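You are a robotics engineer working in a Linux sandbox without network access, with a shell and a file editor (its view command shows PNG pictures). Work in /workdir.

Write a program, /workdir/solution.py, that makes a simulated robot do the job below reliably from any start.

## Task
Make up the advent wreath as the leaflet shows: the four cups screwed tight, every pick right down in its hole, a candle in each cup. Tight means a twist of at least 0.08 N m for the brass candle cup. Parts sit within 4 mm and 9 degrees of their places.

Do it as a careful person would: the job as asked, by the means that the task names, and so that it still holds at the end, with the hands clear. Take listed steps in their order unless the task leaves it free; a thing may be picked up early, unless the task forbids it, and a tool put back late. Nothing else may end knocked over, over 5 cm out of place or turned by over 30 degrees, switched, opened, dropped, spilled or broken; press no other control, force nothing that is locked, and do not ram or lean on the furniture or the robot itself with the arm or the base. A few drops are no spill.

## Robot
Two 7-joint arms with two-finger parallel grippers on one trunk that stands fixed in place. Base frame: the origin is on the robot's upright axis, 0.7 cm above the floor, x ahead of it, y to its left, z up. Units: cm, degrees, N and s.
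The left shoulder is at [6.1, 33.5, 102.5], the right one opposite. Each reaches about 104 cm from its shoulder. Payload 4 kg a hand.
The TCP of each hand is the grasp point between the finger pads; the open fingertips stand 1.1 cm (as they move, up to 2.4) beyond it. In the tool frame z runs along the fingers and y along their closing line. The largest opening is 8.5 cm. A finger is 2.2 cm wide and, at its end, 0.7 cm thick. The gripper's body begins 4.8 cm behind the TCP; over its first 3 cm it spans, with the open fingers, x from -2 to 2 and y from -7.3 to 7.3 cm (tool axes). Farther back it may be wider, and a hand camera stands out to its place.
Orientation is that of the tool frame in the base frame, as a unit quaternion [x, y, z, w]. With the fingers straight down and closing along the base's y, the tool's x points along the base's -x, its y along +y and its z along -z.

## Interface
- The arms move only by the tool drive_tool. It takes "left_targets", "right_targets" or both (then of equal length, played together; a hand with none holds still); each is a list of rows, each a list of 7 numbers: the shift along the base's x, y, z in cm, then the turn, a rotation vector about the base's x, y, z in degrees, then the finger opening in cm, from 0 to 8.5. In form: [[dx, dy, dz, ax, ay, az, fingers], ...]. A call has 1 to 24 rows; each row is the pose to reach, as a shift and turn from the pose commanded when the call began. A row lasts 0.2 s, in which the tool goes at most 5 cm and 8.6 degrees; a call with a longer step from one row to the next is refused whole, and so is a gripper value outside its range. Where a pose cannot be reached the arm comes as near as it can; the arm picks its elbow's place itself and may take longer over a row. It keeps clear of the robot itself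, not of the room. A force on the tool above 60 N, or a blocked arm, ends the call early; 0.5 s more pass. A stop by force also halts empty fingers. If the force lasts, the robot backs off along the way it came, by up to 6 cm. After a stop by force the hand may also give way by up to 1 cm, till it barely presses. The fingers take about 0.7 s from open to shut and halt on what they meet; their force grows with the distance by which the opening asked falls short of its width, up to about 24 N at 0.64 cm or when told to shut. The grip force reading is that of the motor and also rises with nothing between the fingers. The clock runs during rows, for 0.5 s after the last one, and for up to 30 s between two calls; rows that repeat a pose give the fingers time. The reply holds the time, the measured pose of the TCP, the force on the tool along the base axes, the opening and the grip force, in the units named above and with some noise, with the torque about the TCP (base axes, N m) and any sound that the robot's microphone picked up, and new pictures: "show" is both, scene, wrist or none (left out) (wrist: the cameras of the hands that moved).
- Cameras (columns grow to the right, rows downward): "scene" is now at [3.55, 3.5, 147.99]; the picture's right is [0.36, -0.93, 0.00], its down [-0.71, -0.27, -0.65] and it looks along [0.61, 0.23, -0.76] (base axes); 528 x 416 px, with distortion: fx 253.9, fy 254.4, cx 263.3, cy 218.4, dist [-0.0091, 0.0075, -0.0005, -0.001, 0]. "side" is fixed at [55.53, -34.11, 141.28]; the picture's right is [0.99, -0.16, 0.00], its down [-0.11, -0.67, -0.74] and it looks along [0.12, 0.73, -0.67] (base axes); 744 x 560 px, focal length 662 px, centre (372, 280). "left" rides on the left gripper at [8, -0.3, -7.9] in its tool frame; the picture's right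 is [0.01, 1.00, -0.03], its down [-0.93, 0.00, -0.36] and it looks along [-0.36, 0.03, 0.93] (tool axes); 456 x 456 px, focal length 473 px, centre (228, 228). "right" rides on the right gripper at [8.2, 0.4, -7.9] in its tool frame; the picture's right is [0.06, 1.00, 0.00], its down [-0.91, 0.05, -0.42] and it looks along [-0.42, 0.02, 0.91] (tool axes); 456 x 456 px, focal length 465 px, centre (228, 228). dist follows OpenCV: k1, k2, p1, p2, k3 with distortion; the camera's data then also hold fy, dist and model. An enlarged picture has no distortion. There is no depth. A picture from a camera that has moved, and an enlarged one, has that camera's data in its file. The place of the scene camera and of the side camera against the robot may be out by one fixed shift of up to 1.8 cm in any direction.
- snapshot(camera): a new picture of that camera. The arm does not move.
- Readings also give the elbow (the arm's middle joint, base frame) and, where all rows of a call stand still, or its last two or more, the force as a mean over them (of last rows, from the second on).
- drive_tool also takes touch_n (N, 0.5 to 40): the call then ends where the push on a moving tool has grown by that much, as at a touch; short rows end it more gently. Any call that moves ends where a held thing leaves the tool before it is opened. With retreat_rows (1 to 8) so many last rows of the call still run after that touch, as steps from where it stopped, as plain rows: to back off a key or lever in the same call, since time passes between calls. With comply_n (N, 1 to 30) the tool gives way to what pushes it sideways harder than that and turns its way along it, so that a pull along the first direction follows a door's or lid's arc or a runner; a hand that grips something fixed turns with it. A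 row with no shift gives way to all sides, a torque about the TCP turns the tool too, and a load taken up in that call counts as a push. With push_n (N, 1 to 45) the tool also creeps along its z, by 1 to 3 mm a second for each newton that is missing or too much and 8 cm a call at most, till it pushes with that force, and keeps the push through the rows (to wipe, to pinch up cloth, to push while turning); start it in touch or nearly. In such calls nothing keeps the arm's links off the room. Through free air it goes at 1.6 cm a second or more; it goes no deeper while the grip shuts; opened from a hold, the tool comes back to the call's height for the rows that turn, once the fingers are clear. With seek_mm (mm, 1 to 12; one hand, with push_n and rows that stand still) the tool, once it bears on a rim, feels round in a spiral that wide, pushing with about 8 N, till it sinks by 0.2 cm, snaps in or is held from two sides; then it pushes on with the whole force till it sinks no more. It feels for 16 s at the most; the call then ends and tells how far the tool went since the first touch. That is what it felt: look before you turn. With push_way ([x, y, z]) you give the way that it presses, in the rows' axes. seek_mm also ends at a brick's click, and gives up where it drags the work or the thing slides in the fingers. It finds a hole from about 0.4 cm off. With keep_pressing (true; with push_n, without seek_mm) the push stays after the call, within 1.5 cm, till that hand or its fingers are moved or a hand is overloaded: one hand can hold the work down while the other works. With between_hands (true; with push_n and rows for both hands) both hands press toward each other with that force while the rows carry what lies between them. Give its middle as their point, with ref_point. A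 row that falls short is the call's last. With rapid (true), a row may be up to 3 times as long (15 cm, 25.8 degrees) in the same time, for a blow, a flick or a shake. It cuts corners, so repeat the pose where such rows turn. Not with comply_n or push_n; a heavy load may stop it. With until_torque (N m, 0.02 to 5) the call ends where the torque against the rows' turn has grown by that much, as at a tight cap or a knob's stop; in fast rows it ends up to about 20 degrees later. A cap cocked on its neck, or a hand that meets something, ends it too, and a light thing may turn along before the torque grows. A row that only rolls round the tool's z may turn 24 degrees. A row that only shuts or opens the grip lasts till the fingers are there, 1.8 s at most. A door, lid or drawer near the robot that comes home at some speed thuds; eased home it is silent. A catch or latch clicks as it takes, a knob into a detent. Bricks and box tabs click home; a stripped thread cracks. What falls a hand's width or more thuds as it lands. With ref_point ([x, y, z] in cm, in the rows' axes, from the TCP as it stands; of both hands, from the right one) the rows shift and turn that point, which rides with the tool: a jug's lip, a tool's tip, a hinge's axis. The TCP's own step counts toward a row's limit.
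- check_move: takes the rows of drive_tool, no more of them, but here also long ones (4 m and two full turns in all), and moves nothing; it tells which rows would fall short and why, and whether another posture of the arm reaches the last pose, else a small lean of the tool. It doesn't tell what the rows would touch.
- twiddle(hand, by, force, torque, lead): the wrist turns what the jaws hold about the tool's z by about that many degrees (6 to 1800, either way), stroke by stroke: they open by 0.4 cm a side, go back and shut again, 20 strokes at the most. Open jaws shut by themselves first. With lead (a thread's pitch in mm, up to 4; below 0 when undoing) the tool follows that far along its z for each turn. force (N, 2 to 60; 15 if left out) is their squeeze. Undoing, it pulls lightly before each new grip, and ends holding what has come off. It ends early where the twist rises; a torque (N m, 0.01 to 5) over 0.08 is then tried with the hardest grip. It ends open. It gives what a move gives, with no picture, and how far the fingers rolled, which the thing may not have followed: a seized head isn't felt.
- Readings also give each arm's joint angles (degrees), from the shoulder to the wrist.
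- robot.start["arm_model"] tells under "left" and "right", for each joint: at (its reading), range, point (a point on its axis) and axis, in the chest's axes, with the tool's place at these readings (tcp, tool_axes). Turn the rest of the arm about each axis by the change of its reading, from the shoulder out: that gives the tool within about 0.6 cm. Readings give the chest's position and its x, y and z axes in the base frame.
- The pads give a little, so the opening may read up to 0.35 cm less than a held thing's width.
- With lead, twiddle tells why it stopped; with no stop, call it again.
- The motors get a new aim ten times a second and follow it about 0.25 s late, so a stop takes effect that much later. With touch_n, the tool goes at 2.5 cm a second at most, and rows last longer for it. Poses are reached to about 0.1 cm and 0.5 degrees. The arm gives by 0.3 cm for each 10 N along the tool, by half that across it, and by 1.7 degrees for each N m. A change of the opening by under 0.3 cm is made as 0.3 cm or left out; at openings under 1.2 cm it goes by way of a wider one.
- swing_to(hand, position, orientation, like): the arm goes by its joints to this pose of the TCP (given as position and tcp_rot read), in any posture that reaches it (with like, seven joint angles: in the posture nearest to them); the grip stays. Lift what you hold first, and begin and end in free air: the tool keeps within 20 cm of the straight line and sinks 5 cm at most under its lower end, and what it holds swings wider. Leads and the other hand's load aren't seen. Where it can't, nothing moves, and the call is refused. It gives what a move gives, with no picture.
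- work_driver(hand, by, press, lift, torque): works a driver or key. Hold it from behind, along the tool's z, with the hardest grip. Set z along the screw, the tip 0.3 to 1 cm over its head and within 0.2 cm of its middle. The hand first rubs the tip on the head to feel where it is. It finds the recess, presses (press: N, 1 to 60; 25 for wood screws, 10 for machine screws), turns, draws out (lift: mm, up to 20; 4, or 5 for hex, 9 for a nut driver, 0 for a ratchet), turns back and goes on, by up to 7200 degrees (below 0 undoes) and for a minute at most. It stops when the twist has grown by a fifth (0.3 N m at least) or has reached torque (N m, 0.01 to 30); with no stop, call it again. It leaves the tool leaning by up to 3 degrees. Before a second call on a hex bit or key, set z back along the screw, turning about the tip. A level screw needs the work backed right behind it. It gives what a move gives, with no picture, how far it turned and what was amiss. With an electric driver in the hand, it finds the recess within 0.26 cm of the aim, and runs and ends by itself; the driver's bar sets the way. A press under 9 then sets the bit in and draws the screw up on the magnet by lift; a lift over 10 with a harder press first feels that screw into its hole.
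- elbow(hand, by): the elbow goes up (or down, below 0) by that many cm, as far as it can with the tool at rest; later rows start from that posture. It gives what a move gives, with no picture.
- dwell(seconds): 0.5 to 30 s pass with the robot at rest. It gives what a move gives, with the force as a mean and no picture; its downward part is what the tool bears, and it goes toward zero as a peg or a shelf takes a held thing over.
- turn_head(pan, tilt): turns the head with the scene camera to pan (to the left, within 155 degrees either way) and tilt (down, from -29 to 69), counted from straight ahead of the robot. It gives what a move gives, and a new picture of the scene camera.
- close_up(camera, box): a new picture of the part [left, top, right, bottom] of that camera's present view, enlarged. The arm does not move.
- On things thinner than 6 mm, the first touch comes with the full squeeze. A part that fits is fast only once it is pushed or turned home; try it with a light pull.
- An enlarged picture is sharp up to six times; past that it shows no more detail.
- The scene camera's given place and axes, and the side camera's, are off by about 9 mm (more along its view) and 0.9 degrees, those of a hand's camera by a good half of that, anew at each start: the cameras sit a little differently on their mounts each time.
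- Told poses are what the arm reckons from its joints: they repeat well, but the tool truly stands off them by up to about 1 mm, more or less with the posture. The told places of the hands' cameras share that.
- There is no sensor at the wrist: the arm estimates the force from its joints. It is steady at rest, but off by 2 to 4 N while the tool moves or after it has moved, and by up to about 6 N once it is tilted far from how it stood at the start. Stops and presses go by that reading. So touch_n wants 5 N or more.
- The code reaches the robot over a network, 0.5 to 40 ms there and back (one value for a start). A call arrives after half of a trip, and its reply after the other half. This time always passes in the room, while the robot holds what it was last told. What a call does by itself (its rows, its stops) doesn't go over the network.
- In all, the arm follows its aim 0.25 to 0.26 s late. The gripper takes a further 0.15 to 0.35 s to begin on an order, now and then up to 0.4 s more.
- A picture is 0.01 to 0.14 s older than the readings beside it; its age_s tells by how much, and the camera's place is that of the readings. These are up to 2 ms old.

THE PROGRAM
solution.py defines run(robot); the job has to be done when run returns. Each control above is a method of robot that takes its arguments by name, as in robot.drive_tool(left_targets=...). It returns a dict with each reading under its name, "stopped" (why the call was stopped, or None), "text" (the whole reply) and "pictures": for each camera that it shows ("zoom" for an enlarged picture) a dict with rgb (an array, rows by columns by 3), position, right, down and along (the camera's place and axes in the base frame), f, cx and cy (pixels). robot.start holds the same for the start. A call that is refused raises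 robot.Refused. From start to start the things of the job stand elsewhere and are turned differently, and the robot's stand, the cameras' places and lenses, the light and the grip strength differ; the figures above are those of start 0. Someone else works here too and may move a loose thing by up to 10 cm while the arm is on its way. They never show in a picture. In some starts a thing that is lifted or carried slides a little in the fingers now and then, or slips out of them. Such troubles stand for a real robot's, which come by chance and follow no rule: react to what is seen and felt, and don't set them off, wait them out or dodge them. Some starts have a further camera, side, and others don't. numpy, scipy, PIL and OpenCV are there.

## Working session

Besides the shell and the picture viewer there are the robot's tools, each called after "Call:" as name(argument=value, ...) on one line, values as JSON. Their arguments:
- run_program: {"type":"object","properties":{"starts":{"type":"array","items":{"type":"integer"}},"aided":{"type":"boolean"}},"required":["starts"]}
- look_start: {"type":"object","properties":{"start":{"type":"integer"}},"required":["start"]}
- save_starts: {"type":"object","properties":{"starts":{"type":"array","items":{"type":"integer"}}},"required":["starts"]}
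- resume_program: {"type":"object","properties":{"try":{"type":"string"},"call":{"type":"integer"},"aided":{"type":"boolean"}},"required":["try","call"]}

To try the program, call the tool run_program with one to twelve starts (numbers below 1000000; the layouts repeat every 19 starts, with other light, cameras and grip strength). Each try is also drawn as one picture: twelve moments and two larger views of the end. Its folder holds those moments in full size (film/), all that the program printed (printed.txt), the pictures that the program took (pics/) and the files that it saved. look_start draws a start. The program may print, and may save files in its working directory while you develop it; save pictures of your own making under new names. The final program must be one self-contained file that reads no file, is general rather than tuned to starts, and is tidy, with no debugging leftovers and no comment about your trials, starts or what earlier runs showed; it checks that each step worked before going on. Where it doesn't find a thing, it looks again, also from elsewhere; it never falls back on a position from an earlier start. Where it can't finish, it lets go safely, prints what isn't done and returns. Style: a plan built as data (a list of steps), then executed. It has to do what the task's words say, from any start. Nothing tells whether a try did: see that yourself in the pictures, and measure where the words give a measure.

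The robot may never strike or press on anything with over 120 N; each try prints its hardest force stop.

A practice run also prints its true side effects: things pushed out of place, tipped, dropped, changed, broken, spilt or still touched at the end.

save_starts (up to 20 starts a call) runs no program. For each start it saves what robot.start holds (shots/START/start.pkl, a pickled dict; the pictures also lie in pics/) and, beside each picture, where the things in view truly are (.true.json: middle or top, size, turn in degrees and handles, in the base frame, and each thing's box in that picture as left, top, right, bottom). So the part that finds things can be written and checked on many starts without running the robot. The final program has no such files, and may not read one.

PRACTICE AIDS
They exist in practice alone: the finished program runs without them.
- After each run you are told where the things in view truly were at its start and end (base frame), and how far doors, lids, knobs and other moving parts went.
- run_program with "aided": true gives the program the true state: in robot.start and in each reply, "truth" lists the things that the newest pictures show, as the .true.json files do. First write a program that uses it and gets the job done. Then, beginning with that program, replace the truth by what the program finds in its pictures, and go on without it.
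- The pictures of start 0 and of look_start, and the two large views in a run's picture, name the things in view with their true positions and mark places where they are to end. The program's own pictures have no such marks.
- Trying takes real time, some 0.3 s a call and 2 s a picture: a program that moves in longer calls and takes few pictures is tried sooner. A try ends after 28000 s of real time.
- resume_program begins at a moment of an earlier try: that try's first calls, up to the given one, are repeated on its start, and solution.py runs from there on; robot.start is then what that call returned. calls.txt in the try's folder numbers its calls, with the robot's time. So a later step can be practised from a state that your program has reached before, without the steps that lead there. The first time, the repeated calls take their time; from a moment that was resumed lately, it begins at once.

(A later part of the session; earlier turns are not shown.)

Call:
run_program(starts=[116,117,118,119,120,121,122,123,124,125,126,127], aided=false)

```text
start 116: the program ran to its end; ended at 1692 s after 853 calls; force stops 0; side effects: none; picture: runs/028_start116/film.png
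truly, at the start (base frame, cm): large birch slice middle [62.7, -3.1, 76.1], turned -24.0 degrees; tall red candle middle [37.2, 6.4, 79.5], turned 149.0 degrees; tall red candle middle [40.0, 13.2, 79.5], turned -18.0 degrees; tall red candle middle [42.9, 20.0, 79.5], turned -162.0 degrees; tall red candle middle [45.7, 26.8, 79.5], turned 136.0 degrees; silver ball pick middle [41.8, 0.5, 76.6], turned 150.0 degrees; boxwood pick middle [72.6, -26.7, 76.6], turned -17.0 degrees; frosted cone pick middle [46.0, 6.6, 76.9], turned -5.0 degrees; boxwood pick middle [77.1, -19.7, 76.6], turned 50.0 degrees; silver ball pick middle [53.6, 12.4, 76.0], turned 24.0 degrees; boxwood pick middle [81.5, -12.8, 76.6], turned -103.0 degrees; frosted cone pick middle [54.4, 18.7, 76.9], turned -178.0 degrees; boxwood pick middle [85.9, -5.9, 76.6], turned -87.0 degrees; brass candle cup middle [45.5, -8.1, 74.8], turned -2.0 degrees; brass candle cup middle [50.1, -12.6, 74.8], turned 74.0 degrees; brass candle cup middle [57.3, -18.2, 74.8], turned -90.0 degrees
truly, at the end (base frame, cm): large birch slice middle [62.7, -3.1, 76.1], turned -25.0 degrees; tall red candle middle [70.3, -0.3, 85.4], turned 122.0 degrees; tall red candle middle [59.9, 4.4, 85.4], turned -9.0 degrees; tall red candle middle [65.6, -10.6, 85.4], turned -179.0 degrees; tall red candle middle [55.2, -5.9, 85.4], turned 101.0 degrees; silver ball pick middle [65.7, -4.5, 79.1], turned 168.0 degrees; boxwood pick middle [66.4, 5.0, 79.1], turned 10.0 degrees; frosted cone pick middle [64.1, -0.2, 79.5], turned -11.0 degrees; boxwood pick middle [54.7, 0.6, 79.1], turned 40.0 degrees; silver ball pick middle [59.8, -1.8, 79.1], turned 24.0 degrees; boxwood pick middle [70.8, -6.8, 79.1], turned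 -93.0 degrees; frosted cone pick middle [61.4, -6.1, 79.5], turned 169.0 degrees; boxwood pick middle [59.1, -11.2, 79.1], turned -60.0 degrees; brass candle cup middle [70.3, -0.3, 80.1], turned -173.0 degrees; brass candle cup middle [60.0, 4.4, 80.1], turned -84.0 degrees; brass candle cup middle [65.5, -10.6, 80.1], turned 95.0 degrees
place: the cup has slid in the fingers
place: the cup has been moved
place: the cone is no longer where it was
The wreath is made up.

start 117: the program ran to its end; ended at 1130 s after 567 calls; force stops 0; side effects: none; picture: runs/028_start117/film.png
truly, at the start (base frame, cm): large birch slice middle [66.4, 12.4, 76.4], turned -97.0 degrees; tall red candle middle [52.6, 37.4, 79.8], turned -5.0 degrees; tall red candle middle [59.6, 40.1, 79.8], turned 131.0 degrees; tall red candle middle [66.5, 42.8, 79.8], turned 44.0 degrees; tall red candle middle [73.5, 45.5, 79.8], turned 168.0 degrees; silver ball pick middle [54.1, 26.2, 76.8], turned 105.0 degrees; boxwood pick middle [56.6, -10.3, 76.8], turned -41.0 degrees; frosted cone pick middle [60.8, 29.4, 77.1], turned -45.0 degrees; boxwood pick middle [64.9, -10.8, 76.8], turned 92.0 degrees; silver ball pick middle [67.5, 32.6, 76.8], turned -113.0 degrees; boxwood pick middle [73.2, -11.4, 76.8], turned 143.0 degrees; frosted cone pick middle [74.3, 35.8, 77.1], turned -33.0 degrees; boxwood pick middle [81.5, -11.9, 76.8], turned 60.0 degrees; brass candle cup middle [46.8, 26.3, 75.0], turned 178.0 degrees; brass candle cup middle [49.8, 15.7, 75.0], turned -56.0 degrees; brass candle cup middle [53.1, 3.6, 75.0], turned -85.0 degrees
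truly, at the end (base frame, cm): large birch slice middle [66.5, 12.4, 76.4], turned -97.0 degrees; tall red candle middle [52.6, 37.4, 79.8], turned -5.0 degrees; tall red candle middle [59.6, 40.1, 79.8], turned 131.0 degrees; tall red candle middle [66.5, 42.8, 79.8], turned 44.0 degrees; tall red candle middle [73.5, 45.5, 79.8], turned 168.0 degrees; silver ball pick middle [66.0, 9.1, 79.4], turned 105.0 degrees; boxwood pick middle [56.6, -10.3, 76.8], turned -41.0 degrees; frosted cone pick middle [69.7, 12.0, 79.7], turned -53.0 degrees; boxwood pick middle [64.9, -10.8, 76.8], turned 92.0 degrees; silver ball pick middle [55.3, 23.4, 75.6], turned -166.0 degrees; boxwood pick middle [73.2, -11.4, 76.8], turned 143.0 degrees; frosted cone pick middle [63.2, 12.8, 79.7], turned -85.0 degrees; boxwood pick middle [81.5, -11.9, 76.8], turned 60.0 degrees; brass candle cup middle [61.5, 18.8, 80.3], turned -14.0 degrees; brass candle cup middle [71.4, 6.0, 80.3], turned 122.0 degrees; brass candle cup middle [72.9, 17.3, 80.3], turned 107.0 degrees
place: the cup has been moved
place: the ball is no longer where it was
place: the ball is no longer where it was
place: the ball is no longer where it was
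place: the ball is no longer where it was
place: the ball is no longer where it was
place: the ball has been moved
place: the ball has been moved
place: the ball has been moved
place: the ball has been moved
place: the ball is no longer where it was
place: the ball is no longer where it was
Not done: place the ball at 90 degrees
Not done: place the boxwood at 0 degrees
Not done: place the boxwood at 90 degrees
Not done: place the boxwood at -90 degrees
Not done: place the boxwood at 180 degrees
Not done: place the candle at -45 degrees
Not done: place the candle at 45 degrees
Not done: place the candle at -135 degrees
Not done: place the candle at 135 degrees
Not done: check_wreath

start 118: the program ran to its end; ended at 1523 s after 763 calls; force stops 0; side effects: none; picture: runs/028_start118/film.png
truly, at the start (base frame, cm): large birch slice middle [69.9, 7.2, 76.3], turned -67.0 degrees; tall red candle middle [64.2, 33.5, 79.3], turned 32.0 degrees; tall red candle middle [70.8, 34.2, 79.3], turned -148.0 degrees; tall red candle middle [77.4, 34.9, 79.3], turned 94.0 degrees; tall red candle middle [84.0, 35.6, 79.3], turned -7.0 degrees; silver ball pick middle [58.5, 20.6, 76.7], turned 66.0 degrees; boxwood pick middle [57.6, -16.9, 76.7], turned 25.0 degrees; frosted cone pick middle [64.8, 22.5, 77.0], turned 81.0 degrees; boxwood pick middle [64.7, -15.0, 76.7], turned 5.0 degrees; silver ball pick middle [71.2, 24.4, 76.7], turned -77.0 degrees; boxwood pick middle [71.8, -13.0, 76.7], turned 153.0 degrees; frosted cone pick middle [77.5, 26.3, 77.0], turned -136.0 degrees; boxwood pick middle [78.9, -11.1, 76.7], turned 119.0 degrees; brass candle cup middle [52.0, 16.2, 75.0], turned -94.0 degrees; brass candle cup middle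 [53.7, 5.2, 75.0], turned -104.0 degrees; brass candle cup middle [54.8, -3.6, 75.0], turned 4.0 degrees
truly, at the end (base frame, cm): large birch slice middle [69.9, 7.2, 76.3], turned -68.0 degrees; tall red candle middle [76.5, 4.3, 84.6], turned 14.0 degrees; tall red candle middle [72.8, 13.9, 84.6], turned -165.0 degrees; tall red candle middle [67.1, 0.6, 84.6], turned 57.0 degrees; tall red candle middle [63.4, 10.1, 84.6], turned -33.0 degrees; silver ball pick middle [71.0, 4.5, 79.0], turned 13.0 degrees; boxwood pick middle [77.3, 10.1, 79.0], turned 54.0 degrees; frosted cone pick middle [72.7, 8.3, 79.3], turned 55.0 degrees; boxwood pick middle [67.0, 14.6, 79.0], turned 4.0 degrees; silver ball pick middle [68.8, 9.9, 79.0], turned -50.0 degrees; boxwood pick middle [72.9, -0.2, 79.0], turned 161.0 degrees; frosted cone pick middle [67.2, 6.2, 79.3], turned -163.0 degrees; boxwood pick middle [62.5, 4.3, 79.0], turned 128.0 degrees; brass candle cup middle [72.8, 13.8, 79.8], turned 28.0 degrees; brass candle cup middle [76.5, 4.4, 79.8], turned 20.0 degrees; brass candle cup middle [67.1, 0.6, 79.8], turned 119.0 degrees
place: the cup has been moved
place: the ball is no longer where it was
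The wreath is made up.

start 119: the program ran to its end; ended at 1715 s after 867 calls; force stops 0; side effects: none; picture: runs/028_start119/film.png
truly, at the start (base frame, cm): large birch slice middle [69.1, -6.7, 76.5], turned -95.0 degrees; tall red candle middle [57.0, 17.5, 79.7], turned 83.0 degrees; tall red candle middle [63.4, 20.2, 79.7], turned -34.0 degrees; tall red candle middle [69.7, 22.9, 79.7], turned -122.0 degrees; tall red candle middle [76.1, 25.6, 79.7], turned -105.0 degrees; silver ball pick middle [58.7, 11.2, 77.0], turned -61.0 degrees; boxwood pick middle [57.2, -28.4, 77.0], turned 75.0 degrees; frosted cone pick middle [65.5, 12.5, 77.3], turned -47.0 degrees; boxwood pick middle [64.7, -26.7, 77.0], turned 20.0 degrees; silver ball pick middle [74.5, 9.5, 76.4], turned -139.0 degrees; boxwood pick middle [72.2, -25.0, 77.0], turned 53.0 degrees; frosted cone pick middle [79.0, 15.2, 77.3], turned -50.0 degrees; boxwood pick middle [79.7, -23.3, 77.0], turned 121.0 degrees; brass candle cup middle [51.5, 3.7, 75.3], turned -81.0 degrees; brass candle cup middle [54.8, -6.3, 75.3], turned -94.0 degrees; brass candle cup middle [52.7, -16.4, 75.3], turned 158.0 degrees
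truly, at the end (base frame, cm): large birch slice middle [69.1, -6.8, 76.5], turned -95.0 degrees; tall red candle middle [73.9, -12.5, 85.2], turned 48.0 degrees; tall red candle middle [74.9, -1.9, 85.2], turned -43.0 degrees; tall red candle middle [63.4, -11.6, 85.2], turned -149.0 degrees; tall red candle middle [64.3, -1.0, 85.2], turned -132.0 degrees; silver ball pick middle [68.8, -9.8, 79.4], turned -115.0 degrees; boxwood pick middle [77.3, -7.5, 79.4], turned 103.0 degrees; frosted cone pick middle [72.1, -7.0, 79.7], turned -74.0 degrees; boxwood pick middle [69.8, 1.5, 79.4], turned 65.0 degrees; silver ball pick middle [69.4, -3.7, 79.4], turned -121.0 degrees; boxwood pick middle [68.4, -15.0, 79.4], turned 134.0 degrees; frosted cone pick middle [66.1, -6.5, 79.7], turned -68.0 degrees; boxwood pick middle [60.9, -6.1, 79.4], turned 111.0 degrees; brass candle cup middle [64.3, -1.0, 80.2], turned -123.0 degrees; brass candle cup middle [73.9, -12.5, 80.2], turned -144.0 degrees; brass candle cup middle [74.8, -1.9, 80.2], turned 133.0 degrees
place: the cup has been moved
The wreath is made up.

start 120: the program ran to its end; ended at 1605 s after 820 calls; force stops 0; side effects: none; picture: runs/028_start120/film.png
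truly, at the start (base frame, cm): large birch slice middle [64.3, 2.2, 76.9], turned -24.0 degrees; tall red candle middle [30.9, 12.2, 80.1], turned -75.0 degrees; tall red candle middle [35.5, 17.4, 80.1], turned 42.0 degrees; tall red candle middle [40.0, 22.5, 80.1], turned 146.0 degrees; tall red candle middle [44.6, 27.7, 80.1], turned -4.0 degrees; silver ball pick middle [37.3, 4.9, 76.8], turned 149.0 degrees; boxwood pick middle [69.1, -21.4, 77.4], turned -108.0 degrees; frosted cone pick middle [43.5, 10.7, 77.6], turned 34.0 degrees; boxwood pick middle [73.6, -15.2, 77.4], turned -4.0 degrees; silver ball pick middle [46.4, 17.0, 77.4], turned 98.0 degrees; boxwood pick middle [78.0, -9.0, 77.4], turned 96.0 degrees; frosted cone pick middle [49.2, 23.2, 77.6], turned -73.0 degrees; boxwood pick middle [82.5, -2.7, 77.4], turned -44.0 degrees; brass candle cup middle [43.4, -2.9, 75.6], turned -151.0 degrees; brass candle cup middle [49.1, 4.7, 75.6], turned -77.0 degrees; brass candle cup middle [52.6, -9.7, 75.6], turned -12.0 degrees
truly, at the end (base frame, cm): large birch slice middle [64.3, 2.1, 76.9], turned -24.0 degrees; tall red candle middle [71.2, 4.8, 85.6], turned -103.0 degrees; tall red candle middle [61.6, 9.2, 85.6], turned 51.0 degrees; tall red candle middle [66.9, -4.8, 85.6], turned 128.0 degrees; tall red candle middle [57.3, -0.5, 85.6], turned -32.0 degrees; silver ball pick middle [67.1, 0.9, 79.7], turned 166.0 degrees; boxwood pick middle [67.7, 9.7, 79.7], turned -90.0 degrees; frosted cone pick middle [65.5, 4.9, 80.0], turned 43.0 degrees; boxwood pick middle [56.8, 5.6, 79.7], turned -40.0 degrees; silver ball pick middle [61.5, 3.4, 79.7], turned 98.0 degrees; boxwood pick middle [71.8, -1.2, 79.7], turned 95.0 degrees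; frosted cone pick middle [63.0, -0.6, 80.0], turned -93.0 degrees; boxwood pick middle [60.9, -5.4, 79.7], turned -8.0 degrees; brass candle cup middle [71.3, 4.8, 80.6], turned -151.0 degrees; brass candle cup middle [61.6, 9.1, 80.6], turned -86.0 degrees; brass candle cup middle [66.9, -4.8, 80.6], turned -36.0 degrees
place: the ball is no longer where it was
The wreath is made up.

start 121: the program ran to its end; ended at 1721 s after 844 calls; force stops 0; side effects: none; picture: runs/028_start121/film.png
truly, at the start (base frame, cm): large birch slice middle [72.3, 2.3, 75.8], turned 24.0 degrees; tall red candle middle [56.1, 29.8, 78.8], turned -123.0 degrees; tall red candle middle [62.5, 29.0, 78.8], turned -73.0 degrees; tall red candle middle [68.9, 28.1, 78.8], turned -19.0 degrees; tall red candle middle [75.3, 27.3, 78.8], turned 169.0 degrees; silver ball pick middle [55.7, 20.9, 76.2], turned 74.0 degrees; boxwood pick middle [59.4, -21.7, 76.2], turned -46.0 degrees; frosted cone pick middle [62.1, 19.8, 76.5], turned -167.0 degrees; boxwood pick middle [66.7, -21.6, 76.2], turned 174.0 degrees; silver ball pick middle [68.5, 18.7, 76.2], turned 168.0 degrees; boxwood pick middle [73.9, -21.5, 76.2], turned 151.0 degrees; frosted cone pick middle [74.9, 17.6, 76.5], turned -14.0 degrees; boxwood pick middle [81.1, -21.3, 76.2], turned 72.0 degrees; brass candle cup middle [55.3, 9.4, 74.6], turned -87.0 degrees; brass candle cup middle [57.8, 1.2, 74.6], turned -114.0 degrees; brass candle cup middle [55.8, -3.8, 74.6], turned -82.0 degrees
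truly, at the end (base frame, cm): large birch slice middle [72.1, 3.3, 75.8], turned 5.0 degrees; tall red candle middle [77.5, -1.2, 84.0], turned -147.0 degrees; tall red candle middle [76.7, 8.8, 84.0], turned -92.0 degrees; tall red candle middle [67.6, -2.1, 84.0], turned -47.0 degrees; tall red candle middle [66.7, 7.8, 84.0], turned 151.0 degrees; silver ball pick middle [72.4, 0.4, 78.5], turned 2.0 degrees; boxwood pick middle [79.9, 4.0, 78.5], turned -38.0 degrees; frosted cone pick middle [74.9, 3.6, 78.7], turned -159.0 degrees; boxwood pick middle [71.4, 11.1, 78.5], turned -151.0 degrees; silver ball pick middle [71.9, 6.2, 78.5], turned -174.0 degrees; boxwood pick middle [72.8, -4.4, 78.5], turned -147.0 degrees; frosted cone pick middle [69.2, 3.0, 78.7], turned -72.0 degrees; boxwood pick middle [64.4, 2.6, 78.5], turned 74.0 degrees; brass candle cup middle [77.5, -1.2, 79.3], turned 45.0 degrees; brass candle cup middle [66.7, 7.8, 79.3], turned -118.0 degrees; brass candle cup middle [76.6, 8.7, 79.3], turned 122.0 degrees
place: the cup slipped out of the fingers
The wreath is made up.

start 122: the program ran to its end; ended at 1499 s after 754 calls; force stops 0; side effects: none; picture: runs/028_start122/film.png
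truly, at the start (base frame, cm): large birch slice middle [65.8, 0.8, 76.9], turned -40.0 degrees; tall red candle middle [31.8, 4.2, 80.2], turned -96.0 degrees; tall red candle middle [36.0, 10.1, 80.2], turned 169.0 degrees; tall red candle middle [40.1, 16.0, 80.2], turned 155.0 degrees; tall red candle middle [44.3, 21.8, 80.2], turned -10.0 degrees; silver ball pick middle [42.4, 1.2, 77.4], turned 178.0 degrees; boxwood pick middle [70.3, -23.9, 77.4], turned 141.0 degrees; frosted cone pick middle [46.3, 7.3, 77.7], turned -150.0 degrees; boxwood pick middle [75.4, -17.7, 77.4], turned 71.0 degrees; silver ball pick middle [50.2, 13.3, 77.4], turned -169.0 degrees; boxwood pick middle [80.4, -11.4, 77.4], turned 163.0 degrees; frosted cone pick middle [54.1, 19.4, 77.7], turned 177.0 degrees; boxwood pick middle [85.5, -5.2, 77.4], turned -65.0 degrees; brass candle cup middle [42.3, -5.3, 75.6], turned 45.0 degrees; brass candle cup middle [50.3, -10.9, 75.6], turned -124.0 degrees; brass candle cup middle [57.9, -14.6, 75.6], turned 155.0 degrees
truly, at the end (base frame, cm): large birch slice middle [66.0, 0.8, 76.9], turned -41.0 degrees; tall red candle middle [73.7, 1.4, 86.0], turned -122.0 degrees; tall red candle middle [65.3, 8.6, 86.0], turned -171.0 degrees; tall red candle middle [66.5, -7.0, 86.0], turned 154.0 degrees; tall red candle middle [58.2, 0.2, 86.0], turned -29.0 degrees; silver ball pick middle [68.4, -1.3, 79.9], turned 178.0 degrees; boxwood pick middle [71.6, 7.3, 79.9], turned 151.0 degrees; frosted cone pick middle [68.1, 3.2, 80.2], turned -135.0 degrees; boxwood pick middle [59.4, 6.4, 79.9], turned 44.0 degrees; silver ball pick middle [63.5, 2.8, 79.9], turned 174.0 degrees; boxwood pick middle [72.5, -4.8, 79.9], turned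 153.0 degrees; frosted cone pick middle [63.9, -1.6, 80.2], turned 160.0 degrees; boxwood pick middle [60.3, -5.8, 79.9], turned -42.0 degrees; brass candle cup middle [73.7, 1.4, 80.8], turned -124.0 degrees; brass candle cup middle [65.4, 8.6, 80.8], turned 57.0 degrees; brass candle cup middle [66.6, -7.0, 80.8], turned -42.0 degrees
place: the cone is no longer where it was
The wreath is made up.

start 123: the program ran to its end; ended at 1631 s after 838 calls; force stops 0; side effects: none; picture: runs/028_start123/film.png
truly, at the start (base frame, cm): large birch slice middle [72.8, 24.0, 77.8], turned -87.0 degrees; tall red candle middle [53.7, 45.0, 81.1], turned 89.0 degrees; tall red candle middle [60.1, 48.4, 81.1], turned -100.0 degrees; tall red candle middle [66.5, 51.7, 81.1], turned 79.0 degrees; tall red candle middle [72.9, 55.1, 81.1], turned 31.0 degrees; silver ball pick middle [56.7, 36.5, 78.3], turned -130.0 degrees; boxwood pick middle [63.8, 3.0, 78.3], turned -147.0 degrees; frosted cone pick middle [63.2, 39.7, 78.6], turned 8.0 degrees; boxwood pick middle [71.6, 5.0, 78.3], turned -145.0 degrees; silver ball pick middle [69.7, 42.9, 78.3], turned 64.0 degrees; boxwood pick middle [79.4, 7.1, 78.3], turned -88.0 degrees; frosted cone pick middle [76.2, 46.1, 78.6], turned 139.0 degrees; boxwood pick middle [87.2, 9.1, 78.3], turned 110.0 degrees; brass candle cup middle [53.1, 31.1, 76.5], turned -54.0 degrees; brass candle cup middle [53.1, 23.3, 76.5], turned 57.0 degrees; brass candle cup middle [57.2, 16.6, 76.5], turned 60.0 degrees
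truly, at the end (base frame, cm): large birch slice middle [72.8, 24.1, 77.8], turned -88.0 degrees; tall red candle middle [78.6, 18.8, 86.9], turned 61.0 degrees; tall red candle middle [78.1, 29.9, 86.9], turned -118.0 degrees; tall red candle middle [67.5, 18.3, 86.9], turned 43.0 degrees; tall red candle middle [67.0, 29.5, 86.9], turned 4.0 degrees; silver ball pick middle [72.9, 20.8, 80.8], turned -129.0 degrees; boxwood pick middle [81.4, 24.4, 80.8], turned -155.0 degrees; frosted cone pick middle [76.0, 24.2, 81.1], turned -1.0 degrees; boxwood pick middle [72.5, 32.8, 80.8], turned -72.0 degrees; silver ball pick middle [72.6, 27.3, 80.8], turned 55.0 degrees; boxwood pick middle [73.2, 15.4, 80.8], turned -115.0 degrees; frosted cone pick middle [69.6, 23.9, 81.1], turned 113.0 degrees; boxwood pick middle [64.1, 23.7, 80.8], turned 119.0 degrees; brass candle cup middle [67.0, 29.4, 81.7], turned -30.0 degrees; brass candle cup middle [78.6, 18.7, 81.7], turned 88.0 degrees; brass candle cup middle [67.5, 18.3, 81.7], turned 89.0 degrees
place: the boxwood at 180 degrees may not be right down
The wreath is made up.

start 124: the program ran to its end; ended at 1616 s after 831 calls; force stops 0; side effects: none; picture: runs/028_start124/film.png
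truly, at the start (base frame, cm): large birch slice middle [68.9, 15.4, 76.9], turned -71.0 degrees; tall red candle middle [55.5, 37.6, 79.9], turned 17.0 degrees; tall red candle middle [62.0, 39.0, 79.9], turned -87.0 degrees; tall red candle middle [68.5, 40.4, 79.9], turned -155.0 degrees; tall red candle middle [75.1, 41.8, 79.9], turned 154.0 degrees; silver ball pick middle [51.5, 29.2, 77.3], turned -144.0 degrees; boxwood pick middle [58.6, -11.0, 77.3], turned 6.0 degrees; frosted cone pick middle [58.1, 30.4, 77.6], turned -180.0 degrees; boxwood pick middle [65.7, -8.8, 77.3], turned -174.0 degrees; silver ball pick middle [64.7, 31.6, 77.3], turned 126.0 degrees; boxwood pick middle [72.8, -6.5, 77.3], turned 107.0 degrees; frosted cone pick middle [71.2, 32.8, 77.6], turned 123.0 degrees; boxwood pick middle [79.9, -4.2, 77.3], turned -105.0 degrees; brass candle cup middle [51.0, 21.8, 75.6], turned -76.0 degrees; brass candle cup middle [50.5, 13.0, 75.6], turned -82.0 degrees; brass candle cup middle [51.5, 7.3, 75.6], turned -73.0 degrees
truly, at the end (base frame, cm): large birch slice middle [69.0, 15.6, 76.9], turned -75.0 degrees; tall red candle middle [75.3, 12.0, 85.3], turned -10.0 degrees; tall red candle middle [72.6, 21.9, 85.3], turned -106.0 degrees; tall red candle middle [65.4, 9.3, 85.3], turned 178.0 degrees; tall red candle middle [62.7, 19.2, 85.3], turned 129.0 degrees; silver ball pick middle [69.7, 12.7, 79.6], turned 144.0 degrees; boxwood pick middle [76.7, 17.7, 79.6], turned 23.0 degrees; frosted cone pick middle [71.8, 16.3, 79.9], turned 144.0 degrees; boxwood pick middle [66.9, 23.3, 79.6], turned 148.0 degrees; silver ball pick middle [68.2, 18.4, 79.6], turned 54.0 degrees; boxwood pick middle [71.1, 7.8, 79.6],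 turned 108.0 degrees; frosted cone pick middle [66.1, 14.8, 79.9], turned 132.0 degrees; boxwood pick middle [61.2, 13.4, 79.6], turned -114.0 degrees; brass candle cup middle [65.4, 9.3, 80.4], turned 118.0 degrees; brass candle cup middle [72.5, 21.9, 80.4], turned 139.0 degrees; brass candle cup middle [75.3, 12.0, 80.4], turned 139.0 degrees
place: the ball is no longer where it was
The wreath is made up.

start 125: the program ran to its end; ended at 1646 s after 792 calls; force stops 0; side effects: none; picture: runs/028_start125/film.png
truly, at the start (base frame, cm): large birch slice middle [75.9, 14.9, 76.6], turned -88.0 degrees; tall red candle middle [53.2, 42.9, 79.9], turned -133.0 degrees; tall red candle middle [60.4, 42.6, 79.9], turned 56.0 degrees; tall red candle middle [67.7, 42.2, 79.9], turned -90.0 degrees; tall red candle middle [74.9, 41.9, 79.9], turned 98.0 degrees; silver ball pick middle [54.1, 30.9, 77.0], turned 29.0 degrees; boxwood pick middle [64.0, -7.8, 77.0], turned -38.0 degrees; frosted cone pick middle [61.3, 31.4, 77.3], turned -155.0 degrees; boxwood pick middle [71.8, -5.7, 77.0], turned -152.0 degrees; silver ball pick middle [68.6, 31.9, 77.0], turned 85.0 degrees; boxwood pick middle [79.6, -3.5, 77.0], turned -14.0 degrees; frosted cone pick middle [75.8, 32.4, 77.3], turned 141.0 degrees; boxwood pick middle [87.4, -1.4, 77.0], turned -108.0 degrees; brass candle cup middle [54.2, 23.1, 75.2], turned -165.0 degrees; brass candle cup middle [56.8, 14.9, 75.2], turned -84.0 degrees; brass candle cup middle [56.7, 8.1, 75.2], turned 97.0 degrees
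truly, at the end (base frame, cm): large birch slice middle [75.9, 14.8, 76.6], turned -89.0 degrees; tall red candle middle [81.7, 9.3, 85.7], turned -161.0 degrees; tall red candle middle [81.4, 20.4, 85.7], turned 36.0 degrees; tall red candle middle [70.5, 9.2, 85.7], turned -117.0 degrees; tall red candle middle [70.2, 20.2, 85.7], turned 81.0 degrees; silver ball pick middle [76.0, 11.5, 79.5], turned 29.0 degrees; boxwood pick middle [84.6, 14.9, 79.5], turned -37.0 degrees; frosted cone pick middle [79.2, 14.8, 79.8], turned -174.0 degrees; boxwood pick middle [75.8, 23.4, 79.5], turned -71.0 degrees; silver ball pick middle [75.9, 18.0, 79.5], turned 84.0 degrees; boxwood pick middle [76.1, 6.0, 79.5], turned -32.0 degrees; frosted cone pick middle [72.7, 14.7, 79.8], turned 124.0 degrees; boxwood pick middle [67.2, 14.6, 79.5], turned -98.0 degrees; brass candle cup middle [70.5, 9.1, 80.4], turned -81.0 degrees; brass candle cup middle [81.4, 20.4, 80.4], turned 12.0 degrees; brass candle cup middle [81.6, 9.3, 80.4], turned -165.0 degrees
The wreath is made up.

start 126: the program ran to its end; ended at 1739 s after 849 calls; force stops 0; side effects: none; picture: runs/028_start126/film.png
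truly, at the start (base frame, cm): large birch slice middle [70.1, -0.8, 76.6], turned -83.0 degrees; tall red candle middle [58.9, 24.5, 80.1], turned -90.0 degrees; tall red candle middle [66.5, 24.9, 80.1], turned -103.0 degrees; tall red candle middle [74.0, 25.2, 80.1], turned -165.0 degrees; tall red candle middle [81.6, 25.6, 80.1], turned 153.0 degrees; silver ball pick middle [54.4, 17.3, 77.1], turned -53.0 degrees; boxwood pick middle [55.8, -23.0, 77.1], turned -116.0 degrees; frosted cone pick middle [62.0, 17.0, 77.4], turned 153.0 degrees; boxwood pick middle [63.8, -20.2, 77.1], turned -91.0 degrees; silver ball pick middle [69.5, 16.8, 77.1], turned 133.0 degrees; boxwood pick middle [71.7, -17.4, 77.1], turned -50.0 degrees; frosted cone pick middle [77.1, 16.6, 77.4], turned 83.0 degrees; boxwood pick middle [79.7, -14.6, 77.1], turned 131.0 degrees; brass candle cup middle [53.1, 6.2, 75.2], turned 46.0 degrees; brass candle cup middle [51.6, -1.9, 75.2], turned 61.0 degrees; brass candle cup middle [54.8, -7.3, 75.2], turned -87.0 degrees
truly, at the end (base frame, cm): large birch slice middle [70.0, -0.9, 76.6], turned -85.0 degrees; tall red candle middle [76.3, -6.1, 86.1], turned -118.0 degrees; tall red candle middle [75.2, 5.5, 86.1], turned -121.0 degrees; tall red candle middle [64.7, -7.2, 86.1], turned 168.0 degrees; tall red candle middle [63.7, 4.4, 86.1], turned 125.0 degrees; silver ball pick middle [70.3, -4.2, 79.7], turned -97.0 degrees; boxwood pick middle [79.0, 0.0, 79.7], turned -99.0 degrees; frosted cone pick middle [73.3, -0.6, 80.0], turned 151.0 degrees; boxwood pick middle [69.1, 8.2, 79.7], turned -55.0 degrees; silver ball pick middle [69.7, 2.5, 79.7], turned 151.0 degrees; boxwood pick middle [70.9, -9.9, 79.7],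 turned -59.0 degrees; frosted cone pick middle [66.6, -1.2, 80.0], turned 75.0 degrees; boxwood pick middle [60.9, -1.7, 79.7], turned 168.0 degrees; brass candle cup middle [75.2, 5.4, 80.6], turned -65.0 degrees; brass candle cup middle [76.3, -6.1, 80.6], turned -61.0 degrees; brass candle cup middle [64.7, -7.2, 80.6], turned 156.0 degrees
The wreath is made up.

start 127: the program ran to its end; ended at 1620 s after 811 calls; force stops 0; side effects: none; picture: runs/028_start127/film.png
truly, at the start (base frame, cm): large birch slice middle [67.1, -11.0, 77.0], turned -98.0 degrees; tall red candle middle [59.6, 19.2, 80.0], turned -137.0 degrees; tall red candle middle [66.2, 18.6, 80.0], turned -133.0 degrees; tall red candle middle [72.7, 18.0, 80.0], turned -82.0 degrees; tall red candle middle [79.3, 17.3, 80.0], turned -177.0 degrees; silver ball pick middle [60.3, 8.8, 77.4], turned 24.0 degrees; boxwood pick middle [50.6, -29.8, 77.4], turned -90.0 degrees; frosted cone pick middle [66.8, 8.1, 77.7], turned -5.0 degrees; boxwood pick middle [57.9, -30.8, 77.4], turned -161.0 degrees; silver ball pick middle [73.4, 7.3, 77.4], turned -123.0 degrees; boxwood pick middle [65.2, -31.7, 77.4], turned -52.0 degrees; frosted cone pick middle [79.9, 6.6, 77.7], turned -114.0 degrees; boxwood pick middle [72.4, -32.7, 77.4], turned 130.0 degrees; brass candle cup middle [53.5, 7.2, 75.7], turned -146.0 degrees; brass candle cup middle [53.1, -0.2, 75.7], turned -109.0 degrees; brass candle cup middle [53.2, -8.0, 75.7], turned 65.0 degrees
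truly, at the end (base frame, cm): large birch slice middle [67.2, -10.5, 77.0], turned -114.0 degrees; tall red candle middle [69.8, -17.2, 85.2], turned -172.0 degrees; tall red candle middle [73.9, -8.0, 85.2], turned -152.0 degrees; tall red candle middle [60.6, -13.0, 85.2], turned -111.0 degrees; tall red candle middle [64.8, -3.8, 85.2], turned 166.0 degrees; silver ball pick middle [66.0, -13.2, 79.6], turned -40.0 degrees; boxwood pick middle [74.4, -13.8, 79.6], turned -97.0 degrees; frosted cone pick middle [69.9, -11.7, 79.9], turned -5.0 degrees; boxwood pick middle [70.5, -3.4, 79.6], turned -134.0 degrees; silver ball pick middle [68.4, -7.9, 79.6], turned -87.0 degrees; boxwood pick middle [64.0, -17.7, 79.6], turned 10.0 degrees; frosted cone pick middle [64.6, -9.3, 79.9], turned -176.0 degrees; boxwood pick middle [60.0, -7.3, 79.6], turned 118.0 degrees; brass candle cup middle [64.7, -3.9, 80.5], turned -95.0 degrees; brass candle cup middle [73.9, -8.0, 80.5], turned -59.0 degrees; brass candle cup middle [60.5, -13.0, 80.5], turned 120.0 degrees
place: the cup slipped out of the fingers
place: the ball is no longer where it was
place: the boxwood has slid in the fingers
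The wreath is made up.
```

View /workdir/runs/028_start117/film.png

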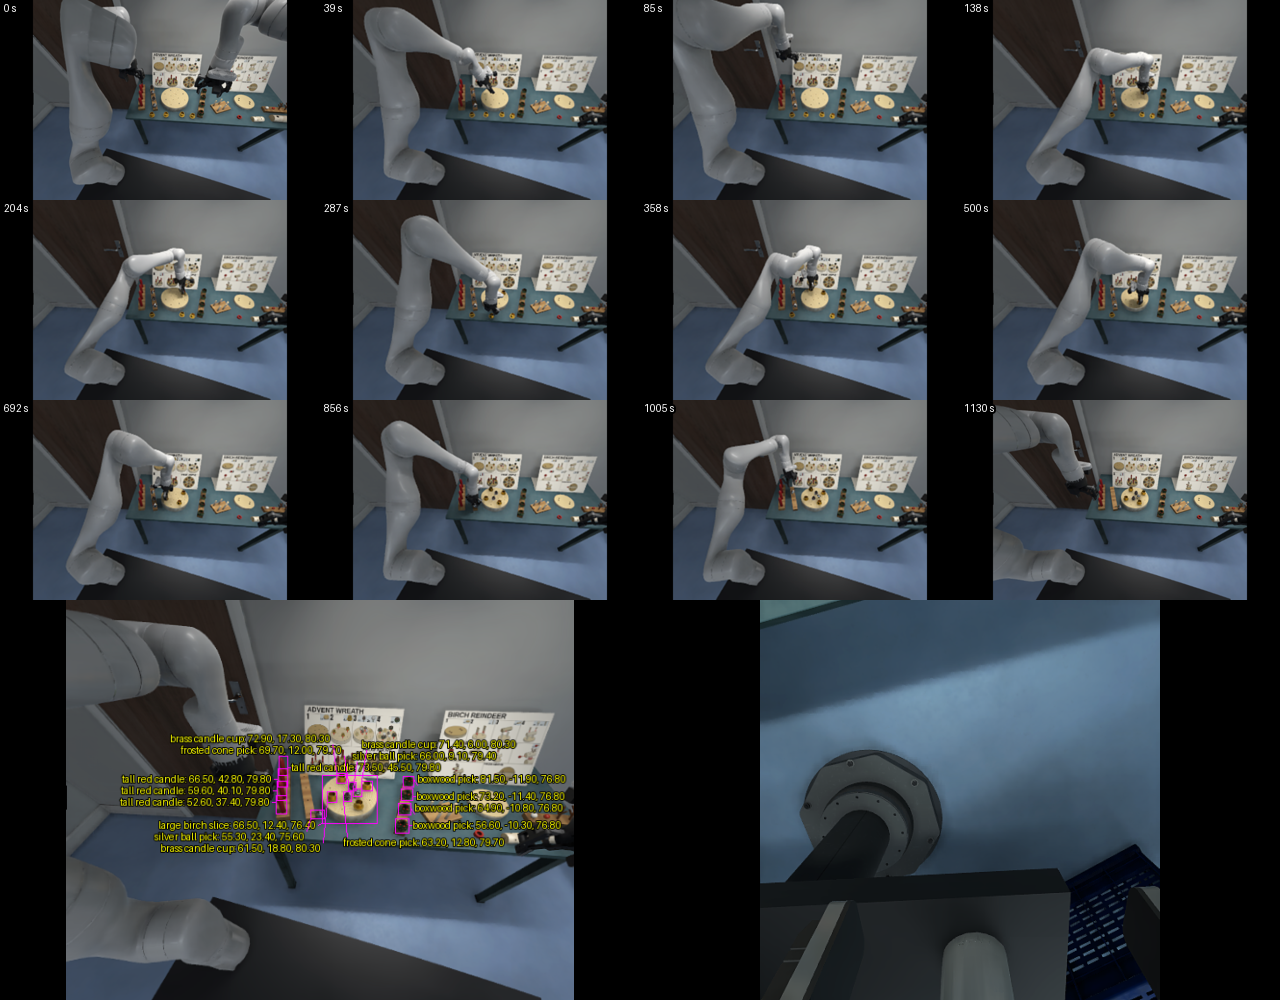

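```bash
cd /workdir && ls runs/028_start117 runs/028_start117/pics | tail -80; sed -n '430,570p' runs/028_start117/calls.txt | cut -c1-150; cat dev/wrap.py; cat dev/rp.py
```

```text
516_left.json
516_left.png
518_left.json
518_left.png
520_left.json
520_left.png
523_left.json
523_left.png
525_left.json
525_left.png
528_left.json
528_left.png
530_left.json
530_left.png
533_left.json
533_left.png
535_left.json
535_left.png
537_left.json
537_left.png
539_left.json
539_left.png
541_left.json
541_left.png
546_left.json
546_left.png
548_left.json
548_left.png
550_left.json
550_left.png
552_left.json
552_left.png
556_left.json
556_left.png
559_left.json
559_left.png
561_left.json
561_left.png
567_left.json
567_left.png
569_left.json
569_left.png
571_left.json
571_left.png
576_left.json
576_left.png
578_left.json
578_left.png
580_left.json
580_left.png
582_left.json
582_left.png
585_left.json
585_left.png
591_left.json
591_left.png
593_left.json
593_left.png
595_left.json
595_left.png
597_left.json
597_left.png
599_left.json
599_left.png
604_left.json
604_left.png
606_left.json
606_left.png
608_left.json
608_left.png
610_left.json
610_left.png
614_left.json
614_left.png
616_left.json
616_left.png
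618_left.json
618_left.png
620_left.json
620_left.png
430 857.9 s snapshot
431 860.4 s drive_tool
432 860.5 s snapshot
433 862.2 s drive_tool
434 862.2 s snapshot
435 863.5 s drive_tool
436 868.2 s drive_tool
437 869.3 s drive_tool
438 874.2 s drive_tool
439 875.3 s drive_tool
440 878.5 s drive_tool
441 879.6 s drive_tool
442 882.9 s drive_tool
443 887.5 s drive_tool
444 888.6 s drive_tool
445 889.9 s drive_tool
446 892.8 s drive_tool
447 892.8 s snapshot
448 897.6 s drive_tool
449 897.6 s snapshot
450 900.2 s drive_tool
451 900.3 s snapshot
452 905.0 s drive_tool
453 907.8 s swing_to
454 910.8 s drive_tool
455 910.8 s snapshot
456 913.8 s drive_tool
457 913.8 s snapshot
458 918.0 s drive_tool
459 918.0 s snapshot
460 920.6 s drive_tool
461 920.6 s snapshot
462 925.1 s drive_tool
463 928.1 s drive_tool
464 928.2 s snapshot
465 931.4 s drive_tool
466 931.4 s snapshot
467 935.5 s drive_tool
468 935.5 s snapshot
469 938.1 s drive_tool
470 938.1 s snapshot
471 942.4 s drive_tool
472 945.2 s drive_tool
473 945.3 s snapshot
474 948.6 s drive_tool
475 948.6 s snapshot
476 953.5 s drive_tool
477 953.6 s snapshot
478 956.2 s drive_tool
479 956.2 s snapshot
480 960.9 s drive_tool
481 963.7 s drive_tool
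482 963.7 s snapshot
483 966.8 s drive_tool
484 966.8 s snapshot
485 971.0 s drive_tool
486 971.0 s snapshot
487 973.6 s drive_tool
488 973.6 s snapshot
489 978.6 s drive_tool
490 978.7 s snapshot
491 979.9 s drive_tool
492 981.2 s drive_tool
493 984.3 s drive_tool
494 987.9 s drive_tool
495 987.9 s snapshot
496 990.9 s drive_tool
497 990.9 s snapshot
498 994.9 s drive_tool
499 994.9 s snapshot
500 997.5 s drive_tool
501 997.5 s snapshot
502 1004.8 s drive_tool
503 1005.7 s drive_tool
504 1005.8 s snapshot
505 1008.1 s drive_tool
506 1009.7 s drive_tool
507 1009.8 s snapshot
508 1011.7 s drive_tool
509 1011.7 s snapshot
510 1016.7 s drive_tool
511 1019.0 s drive_tool
512 1020.1 s drive_tool
513 1021.5 s drive_tool
514 1024.0 s drive_tool
515 1024.1 s snapshot
516 1026.7 s drive_tool
517 1026.7 s snapshot
518 1032.9 s drive_tool
519 1032.9 s snapshot
520 1033.9 s drive_tool
521 1035.2 s drive_tool
522 1038.0 s drive_tool
523 1041.3 s drive_tool
524 1041.4 s snapshot
525 1044.2 s drive_tool
526 1044.2 s snapshot
527 1048.6 s drive_tool
528 1048.7 s snapshot
529 1051.3 s drive_tool
530 1051.3 s snapshot
531 1058.2 s drive_tool
532 1058.3 s snapshot
533 1059.5 s drive_tool
534 1060.8 s drive_tool
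535 1064.3 s drive_tool
536 1067.3 s swing_to
537 1070.9 s drive_tool
538 1070.9 s snapshot
539 1073.7 s drive_tool
540 1073.7 s snapshot
541 1078.5 s drive_tool
542 1078.5 s snapshot
543 1081.2 s drive_tool
544 1081.2 s snapshot
545 1088.7 s drive_tool
546 1088.7 s snapshot
547 1089.9 s drive_tool
548 1091.2 s drive_tool
549 1094.7 s drive_tool
550 1098.3 s drive_tool
551 1098.3 s snapshot
552 1101.4 s drive_tool
553 1101.5 s snapshot
554 1106.2 s drive_tool
555 1106.3 s snapshot
556 1108.9 s drive_tool
557 1108.9 s snapshot
558 1113.0 s drive_tool
559 1115.8 s drive_tool
560 1115.8 s snapshot
561 1118.7 s drive_tool
562 1118.7 s snapshot
563 1123.2 s drive_tool
564 1123.2 s snapshot
565 1125.8 s drive_tool
566 1125.8 s snapshot
567 1130.3 s drive_tool

# ======== dev wrapper
import pickle as _pk, time as _tm, traceback as _tb, builtins as _bi
np.set_printoptions(precision=2,suppress=True,linewidth=200)
_NOTES=[]; _P=[None]
def _note(*a):
    _NOTES.append('%4d %6.1f '%(_P[0].n,_P[0].t)+' '.join(str(x) for x in a))
def print(*a):
    _note('PRINT',*a)
    if a[0]!='Not done:' or sum('Not done' in x for x in _NOTES)<2: _bi.print(_P[0].n,*[str(x).replace('place: the ','')[:90] for x in a])
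def _fmt(x):
    if isinstance(x,Part): return f'{x.kind}{x.foot}'+('' if x.axis[2]>.9999 else f'<{angle_between(x.axis,UP):.0f}@{azimuth_of(x.axis):.0f}')
    if isinstance(x,Transfer): return f'T({x.cost:.1f} {x.arm.name} {_fmt(x.take)} {_fmt(x.give)})'
    if isinstance(x,Pose): return f'{x.place}l{angle_between(x.axes[:,2],-UP):.0f}@{azimuth_of(x.axes[:,2]):.0f}c{azimuth_of(x.axes[:,0]):.0f}'
    if isinstance(x,Arm): return x.name
    if isinstance(x,Strokes): return f'S({x.arm.name} {_fmt(x.start)} sweep {x.sweep:.0f} turned {x.turned:.0f})'
    if isinstance(x,(tuple,list)): return '('+' '.join(_fmt(y) for y in x)+')'
    if isinstance(x,(View,Bench,Job)) or callable(x) or (isinstance(x,np.ndarray) and x.size>6): return ''
    if isinstance(x,float): return f'{x:.2f}'
    return str(x)
def _trace(owner,name,extra=None):
    f=owner[name] if isinstance(owner,dict) else getattr(owner,name)
    def g(*a,**k):
        t=_tm.process_time(); n=_P[0].n
        try: r=f(*a,**k)
        except Setback as e: _note(name,_fmt(a),'FAILED'); raise
        _note(name,_fmt(a),'->',_fmt(r),extra(*a) if extra else '','calls',_P[0].n-n,'cpu %.1f'%(_tm.process_time()-t)); return r
    owner.__setitem__(name,g) if isinstance(owner,dict) else setattr(owner,name,g)
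_sl=lambda b:f'slice {b.slice.centre} {b.slice.yaw:.1f} {b.slice.scale:.3f}'
for _n in ('plan_regrip','plan_rescue','plan_strokes','slippage'): _trace(globals(),_n)
for _n in ('inspect','put_down','tighten','place','recover'): _trace(Job,_n)
_trace(Job,'gauge_slice',lambda j,*a:_sl(j.bench)); _trace(Job,'find_slice',lambda j:_sl(j.bench))
_trace(Job,'survey',lambda j:_fmt(j.bench.leaflet)+_fmt(j.bench.loose))
_trace(Job,'take',lambda j,p,*a:f'{j.arm.name} w {j.arm.width/p.width:.2f}')
_trace(Job,'insert',lambda j,s,*a:f'off {j.arm.held.foot-j.bench.slice.seated(s).foot} f {j.arm.reading("ft_force")}')
_trace(Bench,'relocate',lambda b,*a:_sl(b)); _trace(Arm,'swing_home'); _trace(Strokes,'run_down',lambda s:f'{s.arm.reading("wrist_torque")[2]}')
class _Proxy:
    def __init__(s,r):
        s._r=r; s.start=r.start; s.Refused=r.Refused; s.n=0; s.t=0; s.job=None
        s._log=[dict(name='start',args={},reply=s._slim(r.start),mark={},stack=[])]
    def _slim(s,r): return {k:({c:{a:(cv2.imencode('.png',np.asarray(b))[1].tobytes() if a=='rgb' else b) for a,b in p.items()} for c,p in v.items()} if k=='pictures' else v) for k,v in r.items() if k!='arm_model' or '_log' not in s.__dict__}
    def _state(s):
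        j=s.job; P=lambda p:(p.kind,p.scale,p.foot,p.axis)
        if not j or not j.bench: return {}
        b=j.bench; a=j.arm
        return dict(slice=(b.slice.centre,b.slice.yaw,b.slice.scale),loose=[P(p) for p in b.loose],filled=[(x.kind,x.angle) for x in b.filled],leaflet=b.leaflet and (b.leaflet.place,b.leaflet.axes),arm=a.name,load=a.load and P(a.load),corr=(a.correction.place,a.correction.axes),wood=a.wood_colour,aim=(a.aim.place,a.aim.axes))
    def __getattr__(s,name):
        f=getattr(s._r,name)
        def call(**k):
            s.n+=1; st=[x.name for x in _tb.extract_stack()[4:-2] if x.name!='g']; m=s._state()
            try: r=_meddle(s,name,k,st) or f(**k)
            except s.Refused as e:
                s._log.append(dict(name=name,args=k,reply={'refused':str(e)},mark=m,stack=st)); raise
            s.t=r.get('time_s',s.t); s._log.append(dict(name=name,args=k,reply=s._slim(r),mark=m,stack=st)); r.pop('truth',None); return r
        return call
def _meddle(s,name,k,st): return None
_init=Job.__init__
def _i(self,robot): _init(self,robot); robot.job=self
Job.__init__=_i
_run=run
def run(robot):
    p=_P[0]=_Proxy(robot); t=_tm.time()
    try: _run(p)
    except Exception as e: _note(_tb.format_exc()); _bi.print('CRASH',repr(e)[:150])
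    finally:
        _pk.dump(p._log,open('log.pkl','wb')); open('notes.txt','w').write('\n'.join(_NOTES)+'\n'); _bi.print('real %.0f cpu %.0f'%(_tm.time()-t,_tm.process_time()))
"""replay helpers for runs made with dev/wrap.py"""
import sys; sys.path.insert(0,'/workdir/dev')
from data import *
for f in sorted(glob.glob('/workdir/src/*.py')): exec(compile(open(f).read(),f,'exec'))
LEN=dict(cup=3.2,ball=5.5,cone=6.1,boxwood=5.4,candle=11.)
NAMES={'brass candle cup':'cup','silver ball pick':'ball','frosted cone pick':'cone','boxwood pick':'boxwood','tall red candle':'candle'}
def run_log(name): return load(glob.glob('/workdir/runs/'+name)[0])
def tool_pose(st,h): return Pose(np.array(st[h+'_position']),Rotation.from_quat(st[h+'_tcp_rot']).as_matrix())
def bench_at(L,n):
    m=L[n]['mark']; b=Bench(Slice(*m['slice'])); b.loose=[Part(*p) for p in m['loose']]
    b.filled=[s for k in m['filled'] for s in CUPS+PICKS+CANDLES if (s.kind,s.angle)==k]
    b.leaflet=m['leaflet'] and Pose(*m['leaflet']); return b
def view_at(L,n):
    l=L[n]; m=l['mark']; st=l['state']; h=list(l['reply']['pictures'])[0]; v=View.of(pic(l)); P=tool_pose(st,h)
    clouds=[*finger_points(min(8.5,st[h+'_width']))]+([Part(*m['load']).skin()] if m['load'] else [])
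    return replace(v,pose=v.pose@Pose(*m['corr']),wood=m['wood'],blockers=tuple(P.apply(c) for c in clouds))
def arms_at(L,n):
    st=dict(L[n]['state']); st['pictures']={c:pic(L[0],c) for c in ('left','right')}; arms=[]
    for h in ('left','right'):
        s0=dict(L[0]['state']); s0['pictures']=st['pictures']; a=Arm(None,h,s0); a.readings=st; a.aim=a.pose
        ms=[l['mark'] for l in L[:n+1] if l['mark'].get('arm')==h]
        if ms: m=ms[-1]; a.correction=Pose(*m['corr']); a.wood_colour=m['wood']; a.load=m['load'] and Part(*m['load'])
        a.opening=0 if a.load else 8.5; arms.append(a)
    return arms
def truth_at(L,n):
    return [(NAMES.get(t['name'],t['name']),np.array(t['centre']),t['tilt'],t['yaw']) for t in L[n]['reply'].get('truth') or L[n]['state'].get('truth') or []]
def draw(v,parts=(),pts=(),pts2=(),k=1.5,img=None):
    img=v.rgb if img is None else img
    if img.ndim==2: img=np.uint8(255*np.dstack([np.clip(img,0,1)]*3))
    im=cv2.resize(img,None,fx=k,fy=k,interpolation=cv2.INTER_CUBIC); P=lambda p:tuple(np.int32(np.clip((v.project(p)+.5)*k,-9999,9999)).tolist())
    cs,_=cv2.findContours(np.uint8(cv2.resize(v.clear,None,fx=k,fy=k)>.5),cv2.RETR_LIST,cv2.CHAIN_APPROX_NONE); cv2.drawContours(im,cs,-1,(255,128,0),1)
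    for p in parts:
        for m,q,_ in outline(v,p):
            for x in q: cv2.circle(im,P(x),1,(0,255,255),-1)
    for p in pts: cv2.drawMarker(im,P(p),(0,255,0),cv2.MARKER_CROSS,12,1)
    for p in pts2: cv2.circle(im,P(p),8,(255,0,255),1)
    return im
def full_bench_at(L,n):
    """bench with the rack map rebuilt from the pictures that were noted"""
    first=next(k for k,l in enumerate(L) if l['mark']); b=Bench(Slice(*L[first]['mark']['slice']))
    for k in range(n):
        l=L[k]; st=l['stack']
        if l['name']=='snapshot' and ('survey' in st or 'recover' in st or 'look_round' in st or ('inspect' in st and 'inspect' not in L[k-2]['stack'])):
            j=next(j for j in range(k+1,len(L)) if 'survey' not in L[j]['stack']); m=bench_at(L,j); b.slice=m.slice; v=view_at(L,k)
            b.note_racks(v,v.clear*(1-v.mask(p.skin() for p in m.loose+m.seated)))
    m=bench_at(L,n); b.slice,b.loose,b.filled,b.leaflet=m.slice,m.loose,m.filled,m.leaflet
    return b
```

```bash
cd /workdir && cat mont.py | head -30; python3 - <<'E'
import glob,cv2,numpy as np
fs=sorted(glob.glob('/workdir/runs/028_start117/pics/*_left.png'))[-54:]
ims=[]
for f in fs[:30]:
    im=cv2.resize(cv2.imread(f),(300,300),interpolation=cv2.INTER_AREA); cv2.putText(im,f.split('/')[-1][:3],(3,14),0,0.5,(0,255,255),1); ims.append(im)
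cv2.imwrite('/workdir/v/a.png',np.vstack([np.hstack(ims[i:i+6]) for i in range(0,30,6)]))
E
```

```text
import sys
from PIL import Image, ImageDraw
out=sys.argv[1]; cols=int(sys.argv[2]); fs=sys.argv[3:]
ims=[Image.open(f).convert('RGB') for f in fs]
w=max(i.width for i in ims);h=max(i.height for i in ims)
rows=(len(ims)+cols-1)//cols
m=Image.new('RGB',(w*cols,h*rows))
for k,i in enumerate(ims):
    ImageDraw.Draw(i).text((3,3),'/'.join(fs[k].split('/')[-3::2]),fill=(255,255,0))
    m.paste(i,(w*(k%cols),h*(k//cols)))
if m.width>2000: m=m.resize((2000,m.height*2000//m.width),Image.LANCZOS)
m.save(out)
```

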